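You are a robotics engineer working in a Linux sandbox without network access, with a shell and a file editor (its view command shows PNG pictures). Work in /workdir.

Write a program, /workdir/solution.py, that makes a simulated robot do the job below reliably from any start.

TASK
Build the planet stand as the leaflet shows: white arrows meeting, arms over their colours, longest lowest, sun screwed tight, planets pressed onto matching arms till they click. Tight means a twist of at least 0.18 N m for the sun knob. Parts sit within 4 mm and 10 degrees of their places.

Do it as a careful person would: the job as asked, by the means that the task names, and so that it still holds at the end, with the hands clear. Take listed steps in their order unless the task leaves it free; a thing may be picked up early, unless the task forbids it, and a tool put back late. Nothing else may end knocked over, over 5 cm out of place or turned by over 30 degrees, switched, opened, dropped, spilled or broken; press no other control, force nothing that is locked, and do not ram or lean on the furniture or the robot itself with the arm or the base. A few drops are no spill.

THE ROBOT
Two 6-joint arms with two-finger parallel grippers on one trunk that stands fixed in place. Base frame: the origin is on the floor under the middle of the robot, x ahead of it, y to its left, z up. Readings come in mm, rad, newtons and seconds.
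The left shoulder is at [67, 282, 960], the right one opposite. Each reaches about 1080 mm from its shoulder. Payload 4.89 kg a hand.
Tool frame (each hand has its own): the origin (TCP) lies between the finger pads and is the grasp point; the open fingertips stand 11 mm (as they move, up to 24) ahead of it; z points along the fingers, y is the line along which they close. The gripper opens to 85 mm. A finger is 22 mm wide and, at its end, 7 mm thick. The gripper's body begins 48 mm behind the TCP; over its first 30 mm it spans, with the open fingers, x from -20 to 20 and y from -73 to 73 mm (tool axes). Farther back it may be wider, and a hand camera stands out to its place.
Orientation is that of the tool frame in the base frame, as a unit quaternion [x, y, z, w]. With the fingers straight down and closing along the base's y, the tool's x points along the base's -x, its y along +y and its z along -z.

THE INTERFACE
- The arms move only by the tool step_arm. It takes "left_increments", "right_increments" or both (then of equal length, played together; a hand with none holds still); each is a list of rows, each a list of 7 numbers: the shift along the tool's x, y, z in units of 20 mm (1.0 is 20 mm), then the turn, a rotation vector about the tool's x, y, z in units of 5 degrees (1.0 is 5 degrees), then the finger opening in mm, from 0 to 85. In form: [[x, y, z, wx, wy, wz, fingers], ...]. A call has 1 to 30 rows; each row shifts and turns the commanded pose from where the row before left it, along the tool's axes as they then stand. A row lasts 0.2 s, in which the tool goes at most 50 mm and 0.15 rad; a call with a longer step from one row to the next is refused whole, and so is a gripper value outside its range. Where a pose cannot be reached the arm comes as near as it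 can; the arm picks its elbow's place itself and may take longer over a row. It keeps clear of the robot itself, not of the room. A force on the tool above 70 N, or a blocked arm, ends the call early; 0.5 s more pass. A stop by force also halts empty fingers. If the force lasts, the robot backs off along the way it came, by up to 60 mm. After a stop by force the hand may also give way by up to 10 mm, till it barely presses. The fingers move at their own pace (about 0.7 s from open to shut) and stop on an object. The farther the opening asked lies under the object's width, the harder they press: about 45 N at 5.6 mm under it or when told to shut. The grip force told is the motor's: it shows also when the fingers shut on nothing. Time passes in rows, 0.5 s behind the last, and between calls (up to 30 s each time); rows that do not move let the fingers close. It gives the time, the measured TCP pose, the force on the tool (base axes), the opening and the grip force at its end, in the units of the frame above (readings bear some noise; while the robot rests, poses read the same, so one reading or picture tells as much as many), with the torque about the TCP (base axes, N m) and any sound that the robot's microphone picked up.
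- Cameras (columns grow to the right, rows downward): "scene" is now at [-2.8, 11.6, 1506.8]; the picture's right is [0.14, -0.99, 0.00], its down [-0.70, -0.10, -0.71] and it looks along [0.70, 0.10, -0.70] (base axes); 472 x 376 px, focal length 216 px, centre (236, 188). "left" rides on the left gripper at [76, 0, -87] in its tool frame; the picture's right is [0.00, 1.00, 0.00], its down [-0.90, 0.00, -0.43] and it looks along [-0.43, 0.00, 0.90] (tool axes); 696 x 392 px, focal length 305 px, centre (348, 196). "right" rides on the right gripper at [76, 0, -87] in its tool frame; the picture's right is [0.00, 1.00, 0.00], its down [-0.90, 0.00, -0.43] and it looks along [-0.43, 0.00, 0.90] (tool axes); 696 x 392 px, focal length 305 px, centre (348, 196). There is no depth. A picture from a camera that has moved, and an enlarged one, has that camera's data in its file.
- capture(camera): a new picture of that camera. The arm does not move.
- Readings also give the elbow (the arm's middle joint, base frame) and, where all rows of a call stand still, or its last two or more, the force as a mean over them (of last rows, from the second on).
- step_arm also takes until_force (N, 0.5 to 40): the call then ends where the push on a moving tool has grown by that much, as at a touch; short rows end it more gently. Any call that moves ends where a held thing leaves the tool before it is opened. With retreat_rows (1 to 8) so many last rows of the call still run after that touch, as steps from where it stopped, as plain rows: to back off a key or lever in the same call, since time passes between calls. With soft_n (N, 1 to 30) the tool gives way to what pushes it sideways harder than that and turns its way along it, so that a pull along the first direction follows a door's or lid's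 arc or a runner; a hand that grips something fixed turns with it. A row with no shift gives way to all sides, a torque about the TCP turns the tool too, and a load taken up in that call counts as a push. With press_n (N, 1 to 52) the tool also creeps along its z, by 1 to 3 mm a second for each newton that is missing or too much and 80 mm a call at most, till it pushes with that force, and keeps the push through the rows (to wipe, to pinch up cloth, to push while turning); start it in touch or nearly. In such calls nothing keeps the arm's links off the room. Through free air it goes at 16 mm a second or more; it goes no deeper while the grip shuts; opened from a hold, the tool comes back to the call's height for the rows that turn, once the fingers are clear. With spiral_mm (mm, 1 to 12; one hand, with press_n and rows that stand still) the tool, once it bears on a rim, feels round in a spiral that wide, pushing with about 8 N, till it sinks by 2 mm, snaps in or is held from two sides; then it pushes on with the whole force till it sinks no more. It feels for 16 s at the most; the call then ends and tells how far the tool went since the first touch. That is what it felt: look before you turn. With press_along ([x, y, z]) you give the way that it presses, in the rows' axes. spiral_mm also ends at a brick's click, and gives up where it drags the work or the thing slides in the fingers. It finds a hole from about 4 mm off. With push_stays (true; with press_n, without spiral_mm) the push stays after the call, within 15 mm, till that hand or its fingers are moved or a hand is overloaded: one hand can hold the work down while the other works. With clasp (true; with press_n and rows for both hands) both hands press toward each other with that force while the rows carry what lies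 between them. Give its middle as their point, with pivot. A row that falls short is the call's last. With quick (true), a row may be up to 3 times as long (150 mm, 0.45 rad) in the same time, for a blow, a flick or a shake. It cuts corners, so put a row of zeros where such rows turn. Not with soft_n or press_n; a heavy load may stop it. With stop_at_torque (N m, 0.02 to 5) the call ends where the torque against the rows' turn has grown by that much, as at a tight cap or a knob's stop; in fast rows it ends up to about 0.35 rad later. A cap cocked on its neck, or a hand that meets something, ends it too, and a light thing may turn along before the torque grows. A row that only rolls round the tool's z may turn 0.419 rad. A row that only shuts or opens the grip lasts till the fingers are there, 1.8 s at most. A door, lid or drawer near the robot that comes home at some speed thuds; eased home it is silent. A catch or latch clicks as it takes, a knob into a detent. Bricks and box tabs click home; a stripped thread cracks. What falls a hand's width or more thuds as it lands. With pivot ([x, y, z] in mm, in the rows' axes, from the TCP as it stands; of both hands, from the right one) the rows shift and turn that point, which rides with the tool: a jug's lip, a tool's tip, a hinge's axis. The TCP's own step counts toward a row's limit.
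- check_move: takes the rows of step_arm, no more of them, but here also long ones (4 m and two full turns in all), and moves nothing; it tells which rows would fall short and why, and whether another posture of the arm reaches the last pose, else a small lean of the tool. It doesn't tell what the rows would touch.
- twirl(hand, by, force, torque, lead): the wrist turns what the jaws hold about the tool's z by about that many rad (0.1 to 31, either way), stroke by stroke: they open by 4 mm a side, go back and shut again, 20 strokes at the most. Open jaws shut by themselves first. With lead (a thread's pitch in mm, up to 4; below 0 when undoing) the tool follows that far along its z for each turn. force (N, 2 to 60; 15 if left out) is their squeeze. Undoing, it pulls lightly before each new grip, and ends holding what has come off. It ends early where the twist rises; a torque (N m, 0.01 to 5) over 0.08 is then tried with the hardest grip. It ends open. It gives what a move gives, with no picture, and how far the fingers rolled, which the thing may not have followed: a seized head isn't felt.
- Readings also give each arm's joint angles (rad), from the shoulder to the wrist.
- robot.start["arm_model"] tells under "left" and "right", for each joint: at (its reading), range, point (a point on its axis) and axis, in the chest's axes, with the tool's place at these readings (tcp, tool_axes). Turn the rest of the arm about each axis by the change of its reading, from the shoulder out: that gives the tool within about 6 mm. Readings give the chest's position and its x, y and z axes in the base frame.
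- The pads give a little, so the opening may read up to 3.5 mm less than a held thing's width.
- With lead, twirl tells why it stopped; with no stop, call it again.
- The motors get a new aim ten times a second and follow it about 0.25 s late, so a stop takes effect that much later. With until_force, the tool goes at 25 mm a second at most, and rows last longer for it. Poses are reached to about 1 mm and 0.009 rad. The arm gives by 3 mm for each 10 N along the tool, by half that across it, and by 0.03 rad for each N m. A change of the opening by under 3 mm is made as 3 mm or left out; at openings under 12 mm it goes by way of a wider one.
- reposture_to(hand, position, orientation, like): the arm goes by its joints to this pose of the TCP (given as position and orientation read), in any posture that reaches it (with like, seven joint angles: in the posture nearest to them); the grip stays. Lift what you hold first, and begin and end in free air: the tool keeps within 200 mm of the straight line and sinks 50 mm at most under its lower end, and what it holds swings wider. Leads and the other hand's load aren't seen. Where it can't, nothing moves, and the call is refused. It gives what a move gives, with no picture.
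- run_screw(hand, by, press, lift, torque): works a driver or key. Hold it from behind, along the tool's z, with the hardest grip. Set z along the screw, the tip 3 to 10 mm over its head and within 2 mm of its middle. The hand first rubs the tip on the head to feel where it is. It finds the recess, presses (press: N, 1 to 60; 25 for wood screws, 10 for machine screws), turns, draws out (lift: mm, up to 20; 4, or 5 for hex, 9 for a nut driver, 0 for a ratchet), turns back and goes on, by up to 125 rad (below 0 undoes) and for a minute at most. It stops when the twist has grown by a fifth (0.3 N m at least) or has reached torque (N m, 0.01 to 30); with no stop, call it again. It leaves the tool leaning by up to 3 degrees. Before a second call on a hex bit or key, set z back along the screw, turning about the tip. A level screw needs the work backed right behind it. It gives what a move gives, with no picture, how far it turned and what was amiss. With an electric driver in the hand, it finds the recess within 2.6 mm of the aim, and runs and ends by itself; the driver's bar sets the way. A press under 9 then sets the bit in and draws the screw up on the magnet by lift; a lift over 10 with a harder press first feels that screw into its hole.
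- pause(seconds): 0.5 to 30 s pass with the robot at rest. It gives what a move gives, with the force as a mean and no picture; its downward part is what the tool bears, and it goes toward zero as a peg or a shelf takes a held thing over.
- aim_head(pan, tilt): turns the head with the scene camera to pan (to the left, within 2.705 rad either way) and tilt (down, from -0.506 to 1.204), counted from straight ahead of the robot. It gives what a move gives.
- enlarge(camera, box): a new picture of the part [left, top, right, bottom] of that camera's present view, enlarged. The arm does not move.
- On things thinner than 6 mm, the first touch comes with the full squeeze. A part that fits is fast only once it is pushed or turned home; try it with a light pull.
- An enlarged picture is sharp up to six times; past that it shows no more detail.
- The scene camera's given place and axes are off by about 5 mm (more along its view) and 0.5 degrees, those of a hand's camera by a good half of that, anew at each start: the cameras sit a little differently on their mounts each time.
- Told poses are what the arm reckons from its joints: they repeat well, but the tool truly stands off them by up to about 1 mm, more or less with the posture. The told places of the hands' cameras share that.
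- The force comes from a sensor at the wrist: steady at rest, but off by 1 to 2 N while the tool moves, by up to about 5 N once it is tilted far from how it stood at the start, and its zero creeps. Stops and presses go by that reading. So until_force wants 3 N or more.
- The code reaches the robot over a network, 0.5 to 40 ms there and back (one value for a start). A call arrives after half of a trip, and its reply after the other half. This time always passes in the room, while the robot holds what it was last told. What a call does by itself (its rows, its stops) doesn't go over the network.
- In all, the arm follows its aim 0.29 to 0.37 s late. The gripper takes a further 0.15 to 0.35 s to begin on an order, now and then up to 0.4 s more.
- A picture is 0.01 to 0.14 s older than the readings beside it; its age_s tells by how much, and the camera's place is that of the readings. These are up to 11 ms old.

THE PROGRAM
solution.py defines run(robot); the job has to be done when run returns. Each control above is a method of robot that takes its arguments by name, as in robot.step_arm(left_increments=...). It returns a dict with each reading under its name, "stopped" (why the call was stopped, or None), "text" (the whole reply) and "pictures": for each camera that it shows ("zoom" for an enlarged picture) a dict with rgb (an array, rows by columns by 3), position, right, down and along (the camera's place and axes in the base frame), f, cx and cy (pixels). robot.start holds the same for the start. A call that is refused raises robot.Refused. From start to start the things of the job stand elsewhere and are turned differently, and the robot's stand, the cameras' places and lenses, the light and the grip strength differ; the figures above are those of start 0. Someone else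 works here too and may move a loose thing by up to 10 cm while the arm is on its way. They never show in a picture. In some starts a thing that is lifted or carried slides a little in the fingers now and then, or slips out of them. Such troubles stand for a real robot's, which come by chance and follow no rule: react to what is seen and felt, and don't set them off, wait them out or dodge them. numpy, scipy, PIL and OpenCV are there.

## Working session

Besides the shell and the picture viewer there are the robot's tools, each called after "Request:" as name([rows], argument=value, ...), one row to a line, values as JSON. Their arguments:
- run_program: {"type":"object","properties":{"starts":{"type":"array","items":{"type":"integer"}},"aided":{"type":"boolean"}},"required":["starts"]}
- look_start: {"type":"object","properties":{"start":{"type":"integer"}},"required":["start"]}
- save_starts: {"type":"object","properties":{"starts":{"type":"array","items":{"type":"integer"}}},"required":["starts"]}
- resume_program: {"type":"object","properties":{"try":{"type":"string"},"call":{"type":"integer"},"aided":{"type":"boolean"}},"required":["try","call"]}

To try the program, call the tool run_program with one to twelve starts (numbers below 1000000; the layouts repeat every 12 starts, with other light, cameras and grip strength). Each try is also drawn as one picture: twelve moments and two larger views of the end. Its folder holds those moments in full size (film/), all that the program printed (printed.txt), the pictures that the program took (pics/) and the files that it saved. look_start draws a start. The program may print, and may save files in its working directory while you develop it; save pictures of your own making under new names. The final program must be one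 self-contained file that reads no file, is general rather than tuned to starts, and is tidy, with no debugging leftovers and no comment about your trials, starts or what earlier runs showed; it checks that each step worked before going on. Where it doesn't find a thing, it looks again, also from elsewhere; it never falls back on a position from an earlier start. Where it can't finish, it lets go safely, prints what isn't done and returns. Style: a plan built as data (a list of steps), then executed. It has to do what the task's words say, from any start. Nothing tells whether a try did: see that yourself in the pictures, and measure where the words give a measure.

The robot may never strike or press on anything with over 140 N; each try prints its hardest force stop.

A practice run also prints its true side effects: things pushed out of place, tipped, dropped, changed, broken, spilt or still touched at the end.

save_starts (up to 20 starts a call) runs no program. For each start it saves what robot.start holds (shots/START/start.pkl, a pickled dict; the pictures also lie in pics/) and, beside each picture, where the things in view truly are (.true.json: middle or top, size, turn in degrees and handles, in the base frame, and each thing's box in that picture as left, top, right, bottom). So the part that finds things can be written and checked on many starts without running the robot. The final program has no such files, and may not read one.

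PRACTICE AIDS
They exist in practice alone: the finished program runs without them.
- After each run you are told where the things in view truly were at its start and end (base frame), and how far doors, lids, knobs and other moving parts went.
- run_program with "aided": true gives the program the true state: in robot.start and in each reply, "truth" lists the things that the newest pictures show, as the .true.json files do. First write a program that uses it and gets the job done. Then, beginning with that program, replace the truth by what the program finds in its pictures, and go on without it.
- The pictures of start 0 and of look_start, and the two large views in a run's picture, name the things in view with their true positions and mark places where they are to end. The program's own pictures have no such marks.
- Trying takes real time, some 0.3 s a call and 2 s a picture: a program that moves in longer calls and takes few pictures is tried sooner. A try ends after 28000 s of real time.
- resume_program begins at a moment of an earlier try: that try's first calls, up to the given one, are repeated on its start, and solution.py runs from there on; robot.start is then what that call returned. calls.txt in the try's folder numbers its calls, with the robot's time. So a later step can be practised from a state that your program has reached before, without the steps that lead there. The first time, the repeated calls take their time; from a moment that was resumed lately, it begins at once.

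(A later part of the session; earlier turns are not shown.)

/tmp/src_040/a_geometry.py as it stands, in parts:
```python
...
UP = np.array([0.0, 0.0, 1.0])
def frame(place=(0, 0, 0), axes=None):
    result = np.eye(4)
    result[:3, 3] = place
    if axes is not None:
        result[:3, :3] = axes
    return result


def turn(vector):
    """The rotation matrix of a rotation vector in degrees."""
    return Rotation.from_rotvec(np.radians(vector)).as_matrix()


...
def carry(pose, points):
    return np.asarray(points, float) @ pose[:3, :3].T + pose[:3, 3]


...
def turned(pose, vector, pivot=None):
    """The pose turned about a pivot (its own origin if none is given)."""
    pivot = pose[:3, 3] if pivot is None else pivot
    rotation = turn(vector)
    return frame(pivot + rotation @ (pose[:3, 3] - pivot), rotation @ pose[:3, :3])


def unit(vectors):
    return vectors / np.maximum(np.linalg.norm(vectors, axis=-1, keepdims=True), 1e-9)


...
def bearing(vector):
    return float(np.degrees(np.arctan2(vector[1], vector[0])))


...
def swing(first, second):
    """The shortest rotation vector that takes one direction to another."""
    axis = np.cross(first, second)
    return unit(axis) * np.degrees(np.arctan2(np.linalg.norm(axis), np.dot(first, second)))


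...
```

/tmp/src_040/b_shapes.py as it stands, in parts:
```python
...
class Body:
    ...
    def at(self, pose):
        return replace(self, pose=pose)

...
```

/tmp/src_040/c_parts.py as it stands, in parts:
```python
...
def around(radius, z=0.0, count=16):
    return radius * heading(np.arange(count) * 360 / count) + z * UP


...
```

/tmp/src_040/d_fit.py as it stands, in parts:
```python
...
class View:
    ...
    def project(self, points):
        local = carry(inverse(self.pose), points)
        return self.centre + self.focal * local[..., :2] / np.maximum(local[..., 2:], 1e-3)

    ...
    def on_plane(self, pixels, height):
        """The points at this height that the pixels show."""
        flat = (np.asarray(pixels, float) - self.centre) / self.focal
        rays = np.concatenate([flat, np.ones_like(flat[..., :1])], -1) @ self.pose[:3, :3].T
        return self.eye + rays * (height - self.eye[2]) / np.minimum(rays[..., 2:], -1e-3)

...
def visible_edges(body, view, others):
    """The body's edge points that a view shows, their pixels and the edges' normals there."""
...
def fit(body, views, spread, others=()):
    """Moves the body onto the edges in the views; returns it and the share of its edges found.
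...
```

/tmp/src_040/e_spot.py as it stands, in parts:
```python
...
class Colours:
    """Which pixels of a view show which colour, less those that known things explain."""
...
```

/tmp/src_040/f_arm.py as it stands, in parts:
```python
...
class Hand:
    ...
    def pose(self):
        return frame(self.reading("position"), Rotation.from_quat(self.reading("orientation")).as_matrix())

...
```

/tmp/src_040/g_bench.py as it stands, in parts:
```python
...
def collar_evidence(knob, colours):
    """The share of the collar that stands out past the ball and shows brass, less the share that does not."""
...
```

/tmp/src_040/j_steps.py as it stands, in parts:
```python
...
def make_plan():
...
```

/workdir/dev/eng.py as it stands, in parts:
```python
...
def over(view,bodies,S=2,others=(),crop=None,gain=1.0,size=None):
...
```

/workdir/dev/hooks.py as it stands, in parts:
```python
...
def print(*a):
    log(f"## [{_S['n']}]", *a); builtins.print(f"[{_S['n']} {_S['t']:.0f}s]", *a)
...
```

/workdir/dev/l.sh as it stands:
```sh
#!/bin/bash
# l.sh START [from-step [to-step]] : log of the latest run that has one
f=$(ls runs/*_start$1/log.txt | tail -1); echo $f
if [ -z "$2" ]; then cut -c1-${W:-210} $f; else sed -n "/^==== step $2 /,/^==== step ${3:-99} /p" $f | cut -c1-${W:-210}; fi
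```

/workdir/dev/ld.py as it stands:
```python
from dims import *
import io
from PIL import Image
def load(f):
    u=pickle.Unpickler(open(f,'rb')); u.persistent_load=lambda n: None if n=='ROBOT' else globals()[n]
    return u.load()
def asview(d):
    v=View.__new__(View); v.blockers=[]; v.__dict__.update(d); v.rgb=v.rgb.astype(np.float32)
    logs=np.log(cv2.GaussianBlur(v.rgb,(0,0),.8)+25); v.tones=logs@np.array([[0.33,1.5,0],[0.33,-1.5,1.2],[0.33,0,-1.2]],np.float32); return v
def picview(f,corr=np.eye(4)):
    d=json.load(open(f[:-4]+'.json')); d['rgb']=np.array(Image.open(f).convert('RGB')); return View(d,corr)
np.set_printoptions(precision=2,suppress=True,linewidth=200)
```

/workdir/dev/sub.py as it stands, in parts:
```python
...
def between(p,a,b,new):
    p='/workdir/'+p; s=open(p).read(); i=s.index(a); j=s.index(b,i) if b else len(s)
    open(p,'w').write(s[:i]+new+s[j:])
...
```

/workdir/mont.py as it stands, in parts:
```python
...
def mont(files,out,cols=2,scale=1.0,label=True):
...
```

```bash
cd /workdir && ls runs/041_start80/film runs/041_start80/pics | tail -30; python3 dev/show.py 041 80:175 80:176 80:177 80:179 80:171 80:173 2>&1 | tail -2; cat dev/show.py
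```

```text
794_zoom.json
794_zoom.png
810_left.json
810_left.png
811_zoom.json
811_zoom.png
813_zoom.json
813_zoom.png
818_zoom.json
818_zoom.png
821_zoom.json
821_zoom.png
823_zoom.json
823_zoom.png
824_zoom.json
824_zoom.png
840_left.json
840_left.png
841_zoom.json
841_zoom.png
843_zoom.json
843_zoom.png
848_zoom.json
848_zoom.png
851_zoom.json
851_zoom.png
853_zoom.json
853_zoom.png
854_zoom.json
854_zoom.png
import sys,glob; sys.path.insert(0,'/workdir/dev')
from ld import *
run=sys.argv[1]
fs=[glob.glob(f'/workdir/runs/{run}_start{a.split(":")[0]}/fits/{int(a.split(":")[1]):03d}_*.jpg')[0] for a in sys.argv[2:]]
mont(fs,'/tmp/m.png',3 if len(fs)>4 else 2,0.62 if len(fs)>4 else 0.8)
```

View /workdir/runs/041_start80/film.png

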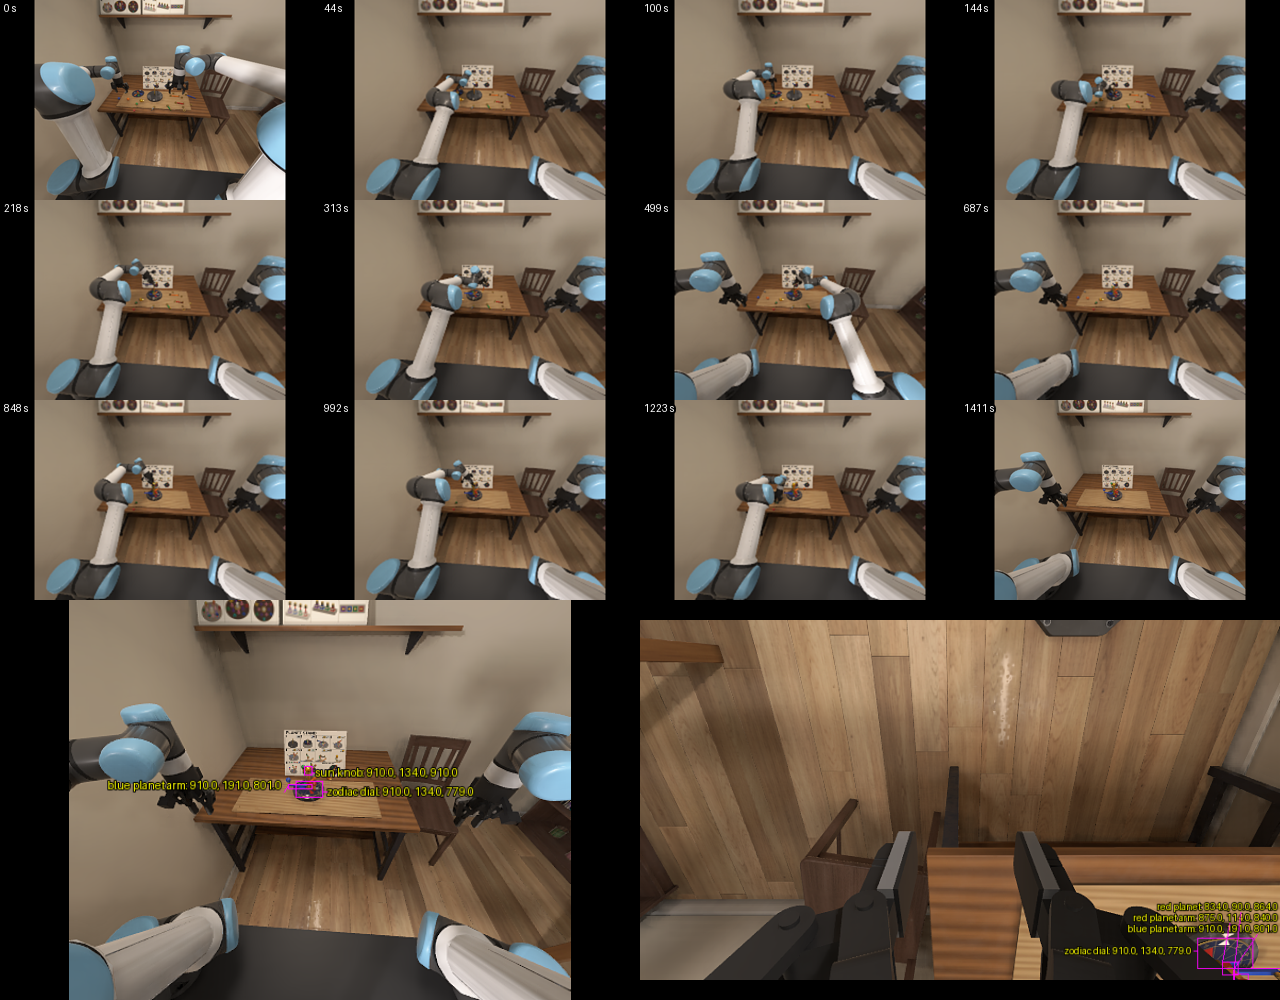

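View /tmp/m.png

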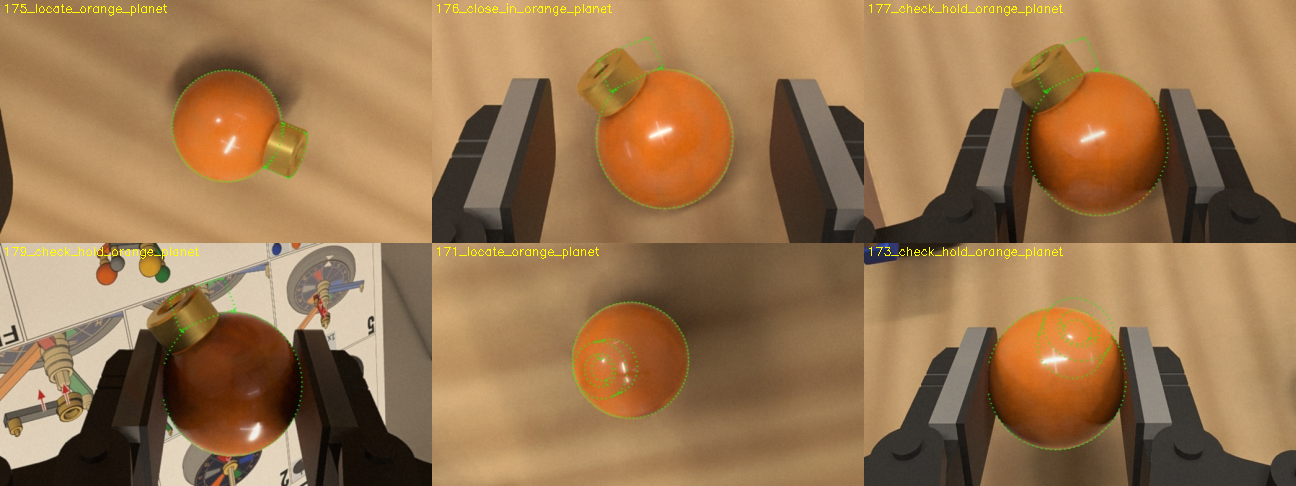

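```bash
cd /workdir && ls runs/041_start80/film; python3 - <<'EOF'
import cv2,glob
f=sorted(glob.glob('/workdir/runs/041_start80/film/*'))
print(f)
for g in f[-4:]: print(g,cv2.imread(g).shape)
EOF
ls runs/041_start80/pics | grep -E "^(7[2-9]|8).*(left|right).png"
```

```text
00_0s.png
01_44s.png
02_100s.png
03_144s.png
04_218s.png
05_313s.png
06_499s.png
07_687s.png
08_848s.png
09_992s.png
10_1223s.png
11_1411s.png
['/workdir/runs/041_start80/film/00_0s.png', '/workdir/runs/041_start80/film/01_44s.png', '/workdir/runs/041_start80/film/02_100s.png', '/workdir/runs/041_start80/film/03_144s.png', '/workdir/runs/041_start80/film/04_218s.png', '/workdir/runs/041_start80/film/05_313s.png', '/workdir/runs/041_start80/film/06_499s.png', '/workdir/runs/041_start80/film/07_687s.png', '/workdir/runs/041_start80/film/08_848s.png', '/workdir/runs/041_start80/film/09_992s.png', '/workdir/runs/041_start80/film/10_1223s.png', '/workdir/runs/041_start80/film/11_1411s.png']
/workdir/runs/041_start80/film/08_848s.png (400, 640, 3)
/workdir/runs/041_start80/film/09_992s.png (400, 640, 3)
/workdir/runs/041_start80/film/10_1223s.png (400, 640, 3)
/workdir/runs/041_start80/film/11_1411s.png (400, 640, 3)
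748_left.png
778_left.png
810_left.png
840_left.png
```

```bash
cd /workdir && cat > /tmp/p2.py <<'EOF'
import sys; sys.path.insert(0,'/workdir/dev')
from sub import *
between('src/g_bench.py','def collar_evidence(',None,'''def collar_evidence(knob, colours):
    """The share of the collar that stands out against the ball and shows brass, less the share that does not."""
    ball, collar = knob.solids
    points = carry(knob.pose, collar.skin * (0.8, 0.8, 1))
    rays = unit(points - colours.view.eye)
    beside = np.linalg.norm(np.cross(points - knob.place, rays), axis=1) > ball.radius + 1
    in_front = np.sum((points - knob.place) * rays, axis=1) < -0.4 * ball.radius
    shown = beside | in_front & (ball.colour != collar.colour)
    return shown.mean() * (2 * colours.share("brass", points[shown]) - 1) if shown.any() else 0.0


def likeliest(fits, view, others):
    """Of the fits (part, share of edges found, share that is doubted), the one that explains most of the view."""
    colours = Colours(view, others)

    def merit(found):
        seen, share, doubt = found
        evidence = collar_evidence(seen, colours) if seen.knob else 0
        return (share - doubt + evidence / 2) * len(visible_edges(seen, view, others)[0])

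    return max(fits, key=merit)[:2]


def fit_lying(part, view, levels, others=()):
    """Fits a roughly placed part, trying each way that it may lie; lying flat has the benefit of the doubt."""
    def guesses(*tilts):
        ways = [turn(part.keyed * bearing(part.pose[:3, 0]) * UP) @ turn(tilt) for tilt in (0 * UP, *tilts)]
        return [part.at(frame(view.on_plane(view.project(part.place), height - (part.skin @ axes[2]).min()), axes))
                for axes in ways for height in levels]

    fits = [] if part.knob else [(*fit(guess, [view], (3, 3, 0.15, 0.1, 0.1, 2 * part.keyed), others), 0.3)
                                 for guess in guesses()]
    if all(share < 0.85 for _, share, _ in fits):
        spread = (3, 3, 4, 6, 5, 4) if part.keyed else (2.5, 2.5, 2.5, 12, 12, 0)
        fits += [(*fit(guess, [view], spread, others), 0.4) for guess in guesses(*part.tilts)]
    return likeliest(fits, view, others)


def fit_rolled(part, share, view, others):
    """Tries whether a knob that does not fit well has rolled where it is; gives the better fit."""
    if not part.knob or part.leeway or share > 0.8:
        return part, share
    guesses = [part.at(part.pose @ frame(axes=turn(tilt))) for tilt in (*around(26, count=6), *around(55, count=8))]
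    fits = [(*fit(guess, [view], (1, 1, 1, 10, 10, 0), others), 0.48) for guess in guesses]
    return likeliest([(part, share, 0.4), *fits], view, others)


''')
EOF
python3 /tmp/p2.py; cat > /tmp/tknob.py <<'EOF'
import sys,time,re; sys.path.insert(0,'dev')
from ld import *
new={s.part.name:s.part for s in make_plan()}
out=[]
for f in sorted(glob.glob(f'runs/{sys.argv[1]}*/fits/*.jpg')):
    if not re.search(r'(close_in|check_hold)_(sun|\w+_planet)',f): continue
    name,body,views,a,res=load(f.split('/fits/')[0]+'/fits/'+f.split('/fits/')[1][:3]+'.pkl')
    if body.leeway: continue
    v=asview(views[0]); others=a[-1]; seen,share=res
    ev=collar_evidence(seen,Colours(v,others))
    t=time.time(); s2,q2=fit_rolled(seen,share,v,others); t=time.time()-t
    ang=np.linalg.norm(swing(seen.pose[:3,2],s2.pose[:3,2]))
    if ang>3 or ev<0.1: print(f[5:],f'q {share:.2f} ev {ev:.2f} -> q {q2:.2f} ev {collar_evidence(s2,Colours(v,others)):.2f} ang {ang:.0f} t {t:.1f}',flush=True)
    if ang>3: cv2.imwrite('/tmp/k_'+f[5:].replace('/','_'),np.hstack([over(v,[seen],1,others),over(v,[s2],1,others)]))
    out.append((share,ev,t))
print(len(out),np.percentile(out,[0,5,25,50,75,95,100],axis=0).T)
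EOF
rm -f /tmp/k_*; (timeout 500 python3 /tmp/tknob.py 041_start7 > /tmp/k1.out 2>&1 &); timeout 500 python3 /tmp/tknob.py 041_start8 2>&1 | grep -v WARN; sleep 1; cat /tmp/k1.out
```

```text
041_start80/fits/150_check_hold_sun.jpg q 0.85 ev 0.02 -> q 0.85 ev 0.02 ang 0 t 0.0
041_start80/fits/152_check_hold_sun.jpg q 0.91 ev -0.12 -> q 0.91 ev -0.12 ang 0 t 0.0
041_start80/fits/153_close_in_sun.jpg q 0.97 ev -0.27 -> q 0.97 ev -0.27 ang 0 t 0.0
041_start80/fits/172_close_in_orange_planet.jpg q 0.60 ev -1.00 -> q 0.73 ev -0.75 ang 62 t 3.4
041_start80/fits/173_check_hold_orange_planet.jpg q 0.48 ev -0.89 -> q 0.85 ev -0.64 ang 72 t 5.0
041_start80/fits/176_close_in_orange_planet.jpg q 0.62 ev 0.08 -> q 0.77 ev 0.81 ang 28 t 2.9
041_start80/fits/177_check_hold_orange_planet.jpg q 0.49 ev 0.14 -> q 0.69 ev 0.36 ang 25 t 3.7
041_start80/fits/179_check_hold_orange_planet.jpg q 0.62 ev -0.08 -> q 0.71 ev 0.03 ang 28 t 3.9
041_start80/fits/185_check_hold_green_planet.jpg q 0.80 ev 0.61 -> q 0.81 ev 0.58 ang 5 t 5.2
041_start80/fits/188_close_in_grey_planet.jpg q 0.71 ev 0.67 -> q 0.87 ev 0.64 ang 5 t 5.1
041_start80/fits/191_check_hold_grey_planet.jpg q 0.71 ev 0.08 -> q 0.64 ev 0.47 ang 2 t 4.3
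041_start80/fits/197_check_hold_red_planet.jpg q 0.88 ev -0.42 -> q 0.88 ev -0.42 ang 0 t 0.0
041_start81/fits/146_check_hold_sun.jpg q 0.90 ev -0.12 -> q 0.90 ev -0.12 ang 0 t 0.0
041_start81/fits/147_close_in_sun.jpg q 0.95 ev -0.10 -> q 0.95 ev -0.10 ang 0 t 0.0
041_start81/fits/180_check_hold_red_planet.jpg q 0.70 ev -0.25 -> q 0.64 ev 0.11 ang 43 t 3.2
041_start82/fits/126_close_in_sun.jpg q 0.90 ev 0.10 -> q 0.90 ev 0.10 ang 0 t 0.0
041_start82/fits/153_close_in_grey_planet.jpg q 0.70 ev 0.36 -> q 0.71 ev 0.36 ang 4 t 4.8
041_start82/fits/162_check_hold_red_planet.jpg q 0.66 ev -0.08 -> q 0.66 ev -0.08 ang 0 t 4.4
041_start83/fits/173_close_in_sun.jpg q 0.95 ev -0.28 -> q 0.95 ev -0.28 ang 0 t 0.0
041_start83/fits/206_check_hold_red_planet.jpg q 0.81 ev -0.14 -> q 0.81 ev -0.14 ang 0 t 0.0
96 [[ 0.48  0.62  0.74  0.82  0.9   0.96  0.98]
 [-1.   -0.25  0.31  0.56  0.61  0.72  0.86]
 [ 0.    0.    0.    0.    3.74  5.1   5.49]]
041_start72/fits/093_close_in_sun.jpg q 0.97 ev -0.28 -> q 0.97 ev -0.28 ang 0 t 0.0
041_start72/fits/098_check_hold_orange_planet.jpg q 0.87 ev 0.00 -> q 0.87 ev 0.00 ang 0 t 0.0
041_start72/fits/131_check_hold_red_planet.jpg q 0.78 ev -0.03 -> q 0.78 ev -0.03 ang 0 t 4.1
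041_start74/fits/140_close_in_sun.jpg q 0.87 ev -0.13 -> q 0.87 ev -0.13 ang 0 t 0.0
041_start74/fits/169_check_hold_red_planet.jpg q 0.76 ev -0.36 -> q 0.76 ev -0.36 ang 0 t 3.5
041_start75/fits/195_check_hold_sun.jpg q 0.88 ev -0.05 -> q 0.88 ev -0.05 ang 0 t 0.0
041_start75/fits/197_check_hold_sun.jpg q 0.91 ev -0.12 -> q 0.91 ev -0.12 ang 0 t 0.0
041_start75/fits/198_close_in_sun.jpg q 0.97 ev -0.28 -> q 0.97 ev -0.28 ang 0 t 0.0
041_start75/fits/202_check_hold_orange_planet.jpg q 0.93 ev 0.00 -> q 0.93 ev 0.00 ang 0 t 0.0
041_start75/fits/214_check_hold_green_planet.jpg q 0.72 ev -0.56 -> q 0.76 ev 0.00 ang 53 t 2.4
041_start75/fits/230_check_hold_red_planet.jpg q 0.82 ev -0.17 -> q 0.82 ev -0.17 ang 0 t 0.0
041_start75/fits/236_check_hold_blue_planet.jpg q 0.75 ev -0.08 -> q 0.77 ev 0.17 ang 3 t 3.6
041_start76/fits/129_close_in_sun.jpg q 0.95 ev -0.28 -> q 0.95 ev -0.28 ang 0 t 0.0
041_start76/fits/134_check_hold_orange_planet.jpg q 0.96 ev 0.08 -> q 0.96 ev 0.08 ang 0 t 0.0
041_start76/fits/155_close_in_red_planet.jpg q 0.69 ev 0.28 -> q 0.78 ev 0.56 ang 9 t 3.8
041_start76/fits/158_check_hold_red_planet.jpg q 0.78 ev -0.11 -> q 0.78 ev -0.11 ang 0 t 4.5
041_start77/fits/165_check_hold_sun.jpg q 0.23 ev 0.08 -> q 0.30 ev 0.33 ang 31 t 3.6
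041_start77/fits/166_check_hold_sun.jpg q 0.25 ev 0.30 -> q 0.27 ev 0.47 ang 35 t 5.4
041_start77/fits/175_close_in_sun.jpg q 0.97 ev -0.28 -> q 0.97 ev -0.28 ang 0 t 0.0
041_start77/fits/194_close_in_grey_planet.jpg q 0.77 ev 0.36 -> q 0.75 ev 0.50 ang 33 t 3.5
```

```bash
cd /workdir && python3 - <<'EOF' 2>/dev/null
import sys,glob; sys.path.insert(0,'dev')
from ld import *
fs=sorted(glob.glob('/tmp/k_*')); print(fs)
mont([f for f in fs if any(k in f for k in ('_214','_194','_180','_172','_173','_177','_179','_155','_165'))],'/tmp/m.png',2,0.5)
EOF
```

```text
['/tmp/k_041_start75_fits_214_check_hold_green_planet.jpg', '/tmp/k_041_start75_fits_236_check_hold_blue_planet.jpg', '/tmp/k_041_start76_fits_155_close_in_red_planet.jpg', '/tmp/k_041_start77_fits_165_check_hold_sun.jpg', '/tmp/k_041_start77_fits_166_check_hold_sun.jpg', '/tmp/k_041_start77_fits_194_close_in_grey_planet.jpg', '/tmp/k_041_start80_fits_172_close_in_orange_planet.jpg', '/tmp/k_041_start80_fits_173_check_hold_orange_planet.jpg', '/tmp/k_041_start80_fits_176_close_in_orange_planet.jpg', '/tmp/k_041_start80_fits_177_check_hold_orange_planet.jpg', '/tmp/k_041_start80_fits_179_check_hold_orange_planet.jpg', '/tmp/k_041_start80_fits_185_check_hold_green_planet.jpg', '/tmp/k_041_start80_fits_188_close_in_grey_planet.jpg', '/tmp/k_041_start81_fits_180_check_hold_red_planet.jpg', '/tmp/k_041_start82_fits_153_close_in_grey_planet.jpg']
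```

View /tmp/m.png

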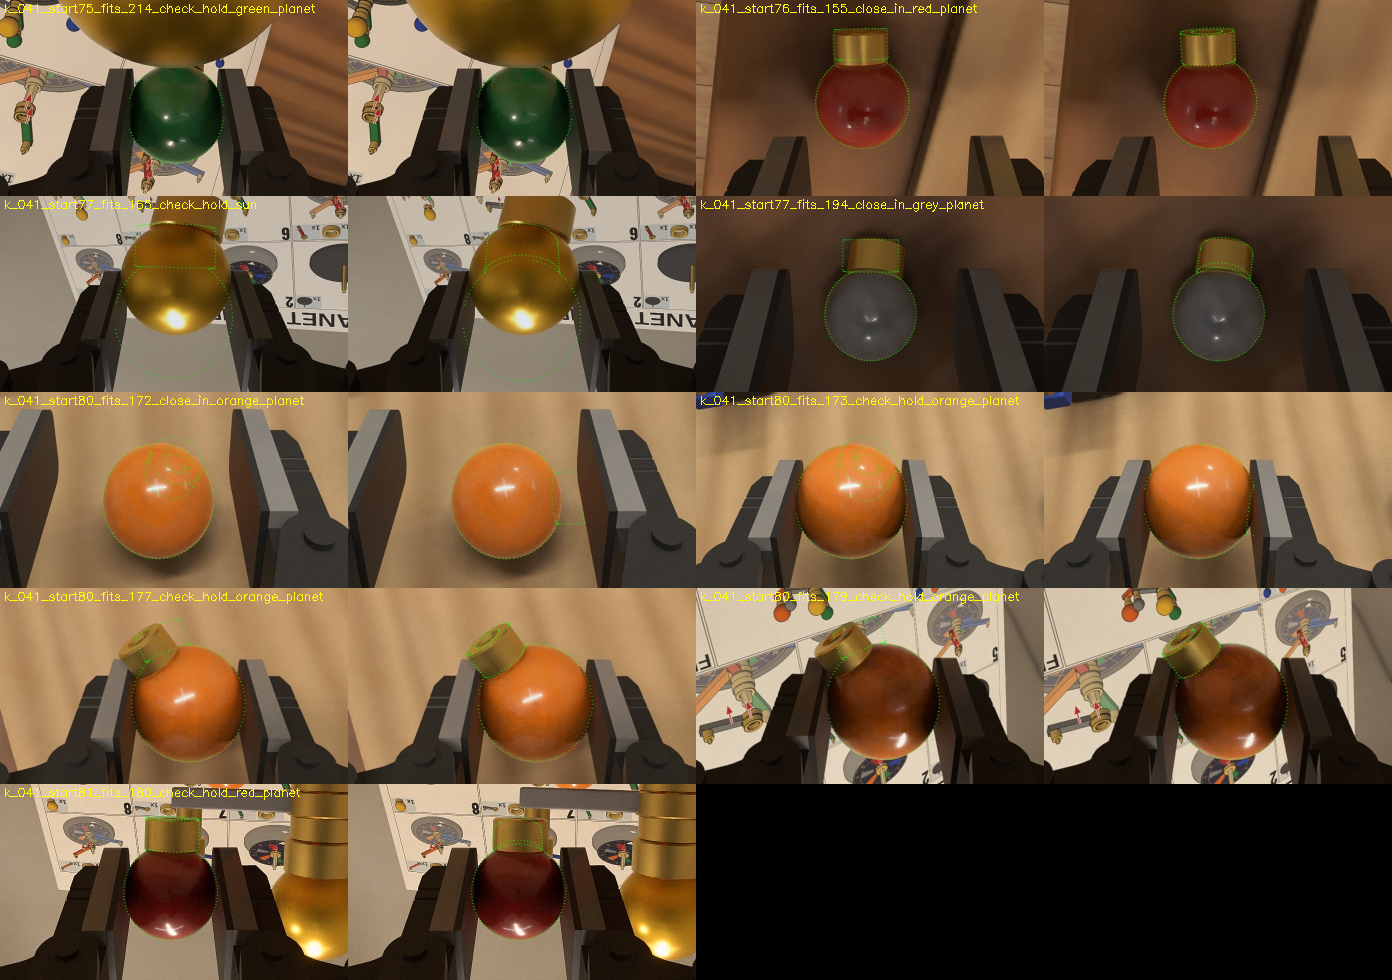

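```bash
cd /workdir && cat > /tmp/p3.py <<'EOF'
import sys; sys.path.insert(0,'/workdir/dev')
from sub import *
between('src/g_bench.py','def fit_rolled(',None,'''def fit_rolled(part, share, view, others):
    """Tries whether a knob that fits poorly has rolled, so that its collar points another way in the view."""
    if not part.knob or part.leeway or not 0.35 < share < 0.75:
        return part, share
    guesses = [part.at(turned(part.pose, angle * unit(part.place - view.eye))) for angle in (-60, -40, -20, 20, 40, 60)]
    fits = [(*fit(guess, [view], (1, 1, 1, 7, 7, 0), others), 0.5) for guess in guesses]
    return likeliest([(part, share, 0.4), *(found for found in fits if found[1] > share)], view, others)


''')
EOF
python3 /tmp/p3.py; sed -i 's/if ang>3 or ev<0.1:/if ang>1 or share<.62:/' /tmp/tknob.py; rm -f /tmp/k_*; (timeout 550 python3 /tmp/tknob.py 039 > /tmp/k1.out 2>&1 &); timeout 500 python3 /tmp/tknob.py 041 2>&1 | grep -v WARN; sleep 20; grep -v WARN /tmp/k1.out
```

```text
041_start72/fits/115_check_hold_grey_planet.jpg q 0.55 ev 0.31 -> q 0.55 ev 0.31 ang 0 t 2.4
041_start76/fits/155_close_in_red_planet.jpg q 0.69 ev 0.28 -> q 0.74 ev 0.50 ang 9 t 2.5
041_start77/fits/165_check_hold_sun.jpg q 0.23 ev 0.08 -> q 0.23 ev 0.08 ang 0 t 0.0
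041_start77/fits/166_check_hold_sun.jpg q 0.25 ev 0.30 -> q 0.25 ev 0.30 ang 0 t 0.0
041_start78/fits/139_close_in_grey_planet.jpg q 0.58 ev 0.72 -> q 0.72 ev 0.53 ang 6 t 1.9
041_start80/fits/172_close_in_orange_planet.jpg q 0.60 ev -1.00 -> q 0.60 ev -1.00 ang 0 t 1.6
041_start80/fits/173_check_hold_orange_planet.jpg q 0.48 ev -0.89 -> q 0.48 ev -0.89 ang 0 t 1.7
041_start80/fits/176_close_in_orange_planet.jpg q 0.62 ev 0.08 -> q 0.68 ev 0.64 ang 20 t 1.9
041_start80/fits/177_check_hold_orange_planet.jpg q 0.49 ev 0.14 -> q 0.64 ev 0.25 ang 14 t 2.1
041_start80/fits/179_check_hold_orange_planet.jpg q 0.62 ev -0.08 -> q 0.62 ev -0.08 ang 0 t 1.1
041_start80/fits/188_close_in_grey_planet.jpg q 0.71 ev 0.67 -> q 0.80 ev 0.69 ang 6 t 1.9
041_start83/fits/191_close_in_green_planet.jpg q 0.54 ev 0.72 -> q 0.54 ev 0.72 ang 0 t 1.8
259 [[ 0.23  0.66  0.75  0.82  0.9   0.96  0.98]
 [-1.   -0.28  0.31  0.56  0.61  0.69  0.86]
 [ 0.    0.    0.    0.    0.    2.34  3.16]]
grep: /tmp/k1.out: binary file matches
```

```bash
cd /workdir && W=190 dev/l.sh 75 6 7 | grep -v "inspect\|spot_base\|measure_base\|get_clear" | sed -n 30,110p; grep -h -A3 "feel<lower_knob<catch" runs/0{39,41}*/log.txt | python3 -c "
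import sys,re
L=[l for l in sys.stdin]
P=lambda l:[float(x) for x in re.search(r'(-?[\d.]+) (-?[\d.]+) (-?[\d.]+) F',l).groups()]
for i,l in enumerate(L):
    if 'feel<lower' in l: print(round(P(L[i+2])[2]-P(l)[2]+15,1), 'S' if 'spiral' in L[i+3] else '',end=' | ')
"
```

```text
242 394s r settle<close_in n=2  721.8 -261.9 788.5 F -0.5 0.2 0.7 T 0.0 -0.1 0.01 w 35.6 0.1  
243 395s r settle<close_in n=1  720.8 -261.7 789.2 F 0.1 -0.1 -0.2 T 0.04 0.06 0.02 w 35.6 0.0  
244 396s r close_in<take_hold n=4 {'until_force': 5} 721.0 -260.8 775.4 F -0.7 0.4 0.3 T 0.0 -0.09 0.04 w 35.6 0.0  
245 398s r rest<grip<take_hold<pick_up n=1  721.1 -260.9 775.6 F -1.2 -0.9 1.2 T 0.09 -0.15 -0.01 w 24.8 44.6  
246 399s r shift<pick_up n=4  721.2 -261.0 815.7 F 0.1 0.2 0.4 T 0.02 0.0 0.02 w 24.8 45.3  
   fit85 check_hold spacer q=0.93 at [ 717.68 -259.68  793.61] d [-0.12  0.61  0.27] rot [-0.4  -0.42  0.  ] tilt 0.5 yaw -0.0
   TEST DROP at row 8
248 404s r travel<line_up n=18  761.2 -176.5 815.4 F 0.1 -0.5 -0.4 T 0.07 0.0 0.04 w 0.0 36.1 test drop 
249 406s r rest<check_grip<travel<line_up n=3  761.2 -176.5 815.4 F 0.3 -0.7 -0.1 T 0.1 0.03 0.04 w 0.0 36.1  
## [249] spacer: the spacer is no longer in the fingers
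253 415s r travel<park<travel n=17  401.0 -409.8 1088.6 F -0.6 0.2 0.5 T -0.04 -0.05 0.01 w 10.0 0.2  
260 427s l travel<park<travel n=20  397.3 407.2 1085.4 F 0.4 -1.1 0.1 T 0.16 0.06 0.01 w 85.2 0.1  
261 428s l settle<travel n=1  400.1 410.9 1088.5 F -0.4 -1.6 -0.2 T 0.23 -0.07 0.0 w 85.2 0.1  
262 433s r travel<go_and_look<locate n=19  799.4 -99.2 847.4 F -1.5 -0.6 0.4 T 0.05 -0.21 0.01 w 10.0 0.0  
263 434s r rest<grip<go_and_look<locate n=1  799.3 -99.3 847.2 F -1.2 -0.8 0.7 T 0.1 -0.16 0.01 w 85.2 0.1  
   fit101 look_round tray q=0.89 at [820.95  35.07 748.13] d [ 0.45 -0.   -0.  ] rot [ 0.    0.   -0.04] tilt 0.0 yaw 89.9
   fit102 locate spacer q=0.91 at [801.3  -93.3  753.18] d [-2.1   0.36  0.05] rot [ 0.01 -0.01  0.  ] tilt 0.0 yaw 0.0
   grasp spacer 3.91 right (26, 180) 0.4s
266 437s r travel<close_in<take_hold n=5  800.0 -96.2 816.2 F -1.2 -1.6 1.4 T 0.09 -0.13 0.03 w 35.2 0.0  
   fit103 close_in spacer q=0.93 at [801.   -93.23 753.19] d [-0.3   0.07  0.01] rot [-0.03 -0.   -0.  ] tilt 0.0 yaw 0.0
268 438s r settle<close_in n=2  798.7 -96.3 788.6 F -1.4 -1.4 0.6 T 0.1 -0.18 0.0 w 35.2 0.1  
269 440s r close_in<take_hold n=4 {'until_force': 5} 799.8 -96.2 784.3 F -1.6 -1.1 1.7 T 0.17 -0.15 0.0 w 35.2 0.3 stopped in row 4 (right hand): FORCE 
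270 440s r shift<close_in n=1  799.4 -96.4 803.7 F -1.8 -2.0 0.5 T 0.18 -0.22 -0.01 w 35.2 0.0  
## [270] spacer: the fingers met something at the spacer
273 449s r travel<park<travel n=19  401.1 -409.3 1090.7 F -0.8 -0.7 -0.2 T 0.06 -0.08 0.01 w 35.2 0.0  
274 450s r settle<travel n=1  400.2 -409.7 1089.0 F -0.8 0.1 0.2 T -0.04 -0.08 0.02 w 35.2 0.0  
281 462s l travel<park<travel n=20  400.2 409.8 1088.3 F 0.5 -1.3 0.0 T 0.2 0.08 0.01 w 85.2 0.1  
282 467s r travel<go_and_look<locate n=19  795.2 -98.9 849.0 F -1.4 -0.2 0.5 T 0.02 -0.2 -0.02 w 35.2 0.1  
283 468s r settle<travel n=1  794.2 -100.4 846.3 F -0.9 -0.4 0.6 T 0.05 -0.11 0.01 w 35.2 0.1  
284 470s r rest<grip<go_and_look<locate n=1  794.2 -100.5 846.3 F -1.0 -0.1 0.6 T 0.02 -0.13 0.01 w 85.2 0.0  
   fit119 look_round tray q=0.90 at [820.82  35.07 748.13] d [-0.13  0.   -0.  ] rot [0.   0.   0.02] tilt 0.0 yaw 89.9
   fit120 locate spacer q=0.90 at [801.23 -92.88 753.19] d [-2.57  0.42  0.06] rot [ 0.01 -0.01  0.  ] tilt 0.0 yaw 0.0
   grasp spacer 3.97 right (26, 180) 0.5s
287 473s r travel<close_in<take_hold n=9  800.8 -96.0 815.5 F -0.7 -0.8 0.8 T 0.03 -0.13 -0.02 w 35.2 0.0  
   fit121 close_in spacer q=0.94 at [801.1  -92.91 753.32] d [-0.13 -0.03  0.13] rot [-0.01 -0.01 -0.  ] tilt 0.0 yaw 0.0
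289 474s r settle<close_in n=2  801.2 -97.0 789.5 F -1.0 -0.6 0.7 T 0.01 -0.12 -0.01 w 35.2 0.0  
290 476s r close_in<take_hold n=4 {'until_force': 5} 801.2 -97.1 783.2 F -0.9 -1.8 1.0 T 0.11 -0.12 -0.05 w 35.2 0.0 stopped in row 4 (right hand): FORCE 
291 477s r shift<close_in n=2  800.9 -97.1 803.3 F -1.0 -1.2 0.4 T 0.12 -0.12 -0.05 w 35.2 0.0  
## [291] spacer: the fingers met something at the spacer
294 486s r travel<park<travel n=19  400.0 -407.6 1090.1 F -1.0 0.1 0.7 T -0.02 -0.14 0.02 w 35.2 0.1  
295 486s r settle<travel n=1  400.3 -409.8 1088.1 F -1.2 -0.4 0.9 T 0.05 -0.17 0.0 w 35.2 0.0  
302 499s l travel<park<travel n=20  399.6 409.4 1088.2 F 0.4 -1.2 -0.2 T 0.21 0.05 0.01 w 85.2 0.0  
303 503s r travel<go_and_look<locate n=19  792.4 -98.6 846.1 F -1.3 -0.6 0.4 T 0.08 -0.2 0.01 w 35.2 0.0  
304 505s r rest<grip<go_and_look<locate n=1  792.2 -98.8 845.8 F -1.3 -0.1 0.8 T 0.01 -0.19 -0.01 w 85.2 0.2  
   fit137 look_round tray q=0.92 at [820.76  35.07 748.13] d [-0.07  0.   -0.  ] rot [ 0.    0.   -0.01] tilt 0.0 yaw 89.9
   fit138 locate spacer q=0.93 at [801.16 -93.   753.18] d [-2.57 -0.12  0.05] rot [ 0.01 -0.01  0.  ] tilt 0.0 yaw 0.0
   grasp spacer 4.09 right (31, 180) 0.5s
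   grasp spacer 1.57 right (31, 180) 0.3s
307 508s r travel<close_in<take_hold n=5  796.4 -96.4 815.4 F -0.8 -1.3 0.2 T 0.11 -0.09 0.06 w 34.8 0.1  
   fit139 close_in spacer q=0.88 at [801.17 -92.98 753.13] d [ 0.01  0.02 -0.05] rot [-0.02  0.01 -0.  ] tilt 0.0 yaw 0.0
309 509s r settle<close_in n=2  796.2 -95.0 789.1 F -1.5 -2.0 0.6 T 0.17 -0.15 0.12 w 34.8 0.2  
310 511s r close_in<take_hold n=4 {'until_force': 5} 796.2 -95.6 778.3 F -1.5 -1.0 0.9 T 0.02 -0.16 0.04 w 34.8 0.1 stopped in row 4 (right hand): FORCE 
311 512s r shift<close_in n=2  796.4 -95.8 798.9 F -1.3 -1.2 0.5 T 0.09 -0.13 0.07 w 34.8 0.0  
## [311] spacer: the fingers met something at the spacer
314 521s r travel<park<travel n=19  399.9 -409.3 1089.0 F -1.8 0.0 0.6 T 0.0 -0.25 -0.01 w 34.8 0.0  
321 533s l travel<park<travel n=20  401.6 411.5 1085.2 F 0.0 -1.4 0.4 T 0.21 0.01 0.01 w 85.2 0.0  
322 534s l settle<travel n=1  399.6 409.9 1088.5 F 0.4 -0.9 0.0 T 0.14 0.06 -0.01 w 85.2 0.0  
323 538s r travel<go_and_look<locate n=19  793.1 -100.9 844.1 F -0.9 -0.3 0.4 T 0.04 -0.13 -0.02 w 34.8 0.1  
324 539s r settle<travel n=1  794.7 -99.0 847.2 F -1.2 -1.1 0.8 T 0.14 -0.15 0.0 w 34.8 0.0  
325 541s r rest<grip<go_and_look<locate n=1  794.7 -99.0 847.2 F -1.2 -1.0 0.6 T 0.12 -0.14 0.0 w 85.2 0.0  
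   fit155 look_round tray q=0.89 at [820.64  35.07 748.13] d [-0.12  0.   -0.  ] rot [0.   0.   0.02] tilt 0.0 yaw 89.9
   fit156 locate spacer q=0.92 at [801.12 -93.06 753.19] d [-2.54 -0.06  0.06] rot [ 0.01 -0.01 -0.  ] tilt 0.0 yaw -0.0
   grasp spacer 4.23 right (31, 180) 0.5s
   grasp spacer 1.76 right (31, 0) 0.5s
328 546s r travel<close_in<take_hold n=15  803.8 -98.2 814.8 F -1.3 -0.8 0.3 T 0.1 -0.17 -0.1 w 35.2 0.1  
   fit157 close_in spacer q=0.97 at [800.96 -93.08 753.19] d [-0.16 -0.01  0.  ] rot [-0. -0. -0.] tilt 0.0 yaw -0.0
330 548s r settle<close_in n=2  803.5 -98.4 789.4 F -1.4 -0.9 0.7 T 0.09 -0.22 -0.07 w 35.2 0.2  
331 549s r close_in<take_hold n=4 {'until_force': 5} 803.8 -98.4 775.9 F -0.4 -0.6 0.7 T 0.09 -0.04 -0.04 w 35.2 0.1  
332 551s r rest<grip<take_hold<pick_up n=1  803.9 -99.3 776.6 F -1.7 -2.9 3.5 T 0.1 0.03 -0.02 w 24.8 44.8  
333 552s r shift<pick_up n=5  804.0 -98.1 815.2 F -0.3 -0.5 -0.3 T 0.07 -0.02 0.0 w 24.8 44.8  
   fit158 check_hold spacer q=0.94 at [800.89 -91.71 792.14] d [0.2  0.36 0.34] rot [-0.33 -0.26 -0.  ] tilt 0.4 yaw -0.0
335 560s r travel<set_down<lay_aside n=30  749.3 -77.3 899.1 F -1.8 -1.8 0.8 T 0.12 -0.17 0.06 w 24.8 44.1  
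336 565s r travel<set_down<lay_aside n=17  767.8 209.7 805.8 F -1.7 -1.4 1.0 T 0.05 -0.18 -0.01 w 24.8 44.8  
337 567s r set_down<lay_aside n=8 {'until_force': 4} 766.1 209.8 776.5 F -1.2 -1.4 1.6 T 0.11 -0.2 -0.02 w 24.8 44.9 stopped in row 8 (right hand): FORCE 
338 568s r rest<grip<let_go<set_down n=1  766.0 209.7 776.2 F -1.3 -1.1 0.2 T 0.09 -0.16 -0.01 w 34.8 0.1  
339 569s r shift<let_go n=3  766.2 209.5 816.0 F -0.8 -2.1 -0.1 T 0.24 -0.11 0.04 w 34.8 0.0  
340 576s r travel<park<travel n=27  397.2 -408.2 1087.9 F -1.6 -0.4 -0.3 T 0.05 -0.17 -0.01 w 34.8 0.2  
341 577s r settle<travel n=1  400.0 -410.5 1088.0 F -0.7 0.2 0.7 T -0.01 -0.07 0.01 w 34.8 0.0  
342 581s l travel<go_and_look<locate n=16  761.0 220.6 847.5 F -0.3 -0.8 0.2 T 0.12 -0.04 0.03 w 85.2 0.2  
   fit159 look_round tray q=0.45 at [820.05  35.07 748.13] d [-0.59 -0.    0.  ] rot [-0.    0.    0.04] tilt 0.0 yaw 90.0
   fit160 locate spacer q=0.96 at [768.66 215.53 753.08] d [-0.61  0.27 -0.05] rot [ 0.01  0.01 -0.  ] tilt 0.0 yaw 0.0
12.6 S | 10.5 S | 11.9 S | 7.7  | 7.4  | 7.5  | 7.7  | 10.7 S | 7.1  | 7.8  | 7.1  | 9.7 S | 6.9  | 11.4 S | 6.8  | 7.2  | 7.4  | 11.2 S | 10.4 S | 10.7 S | 
```

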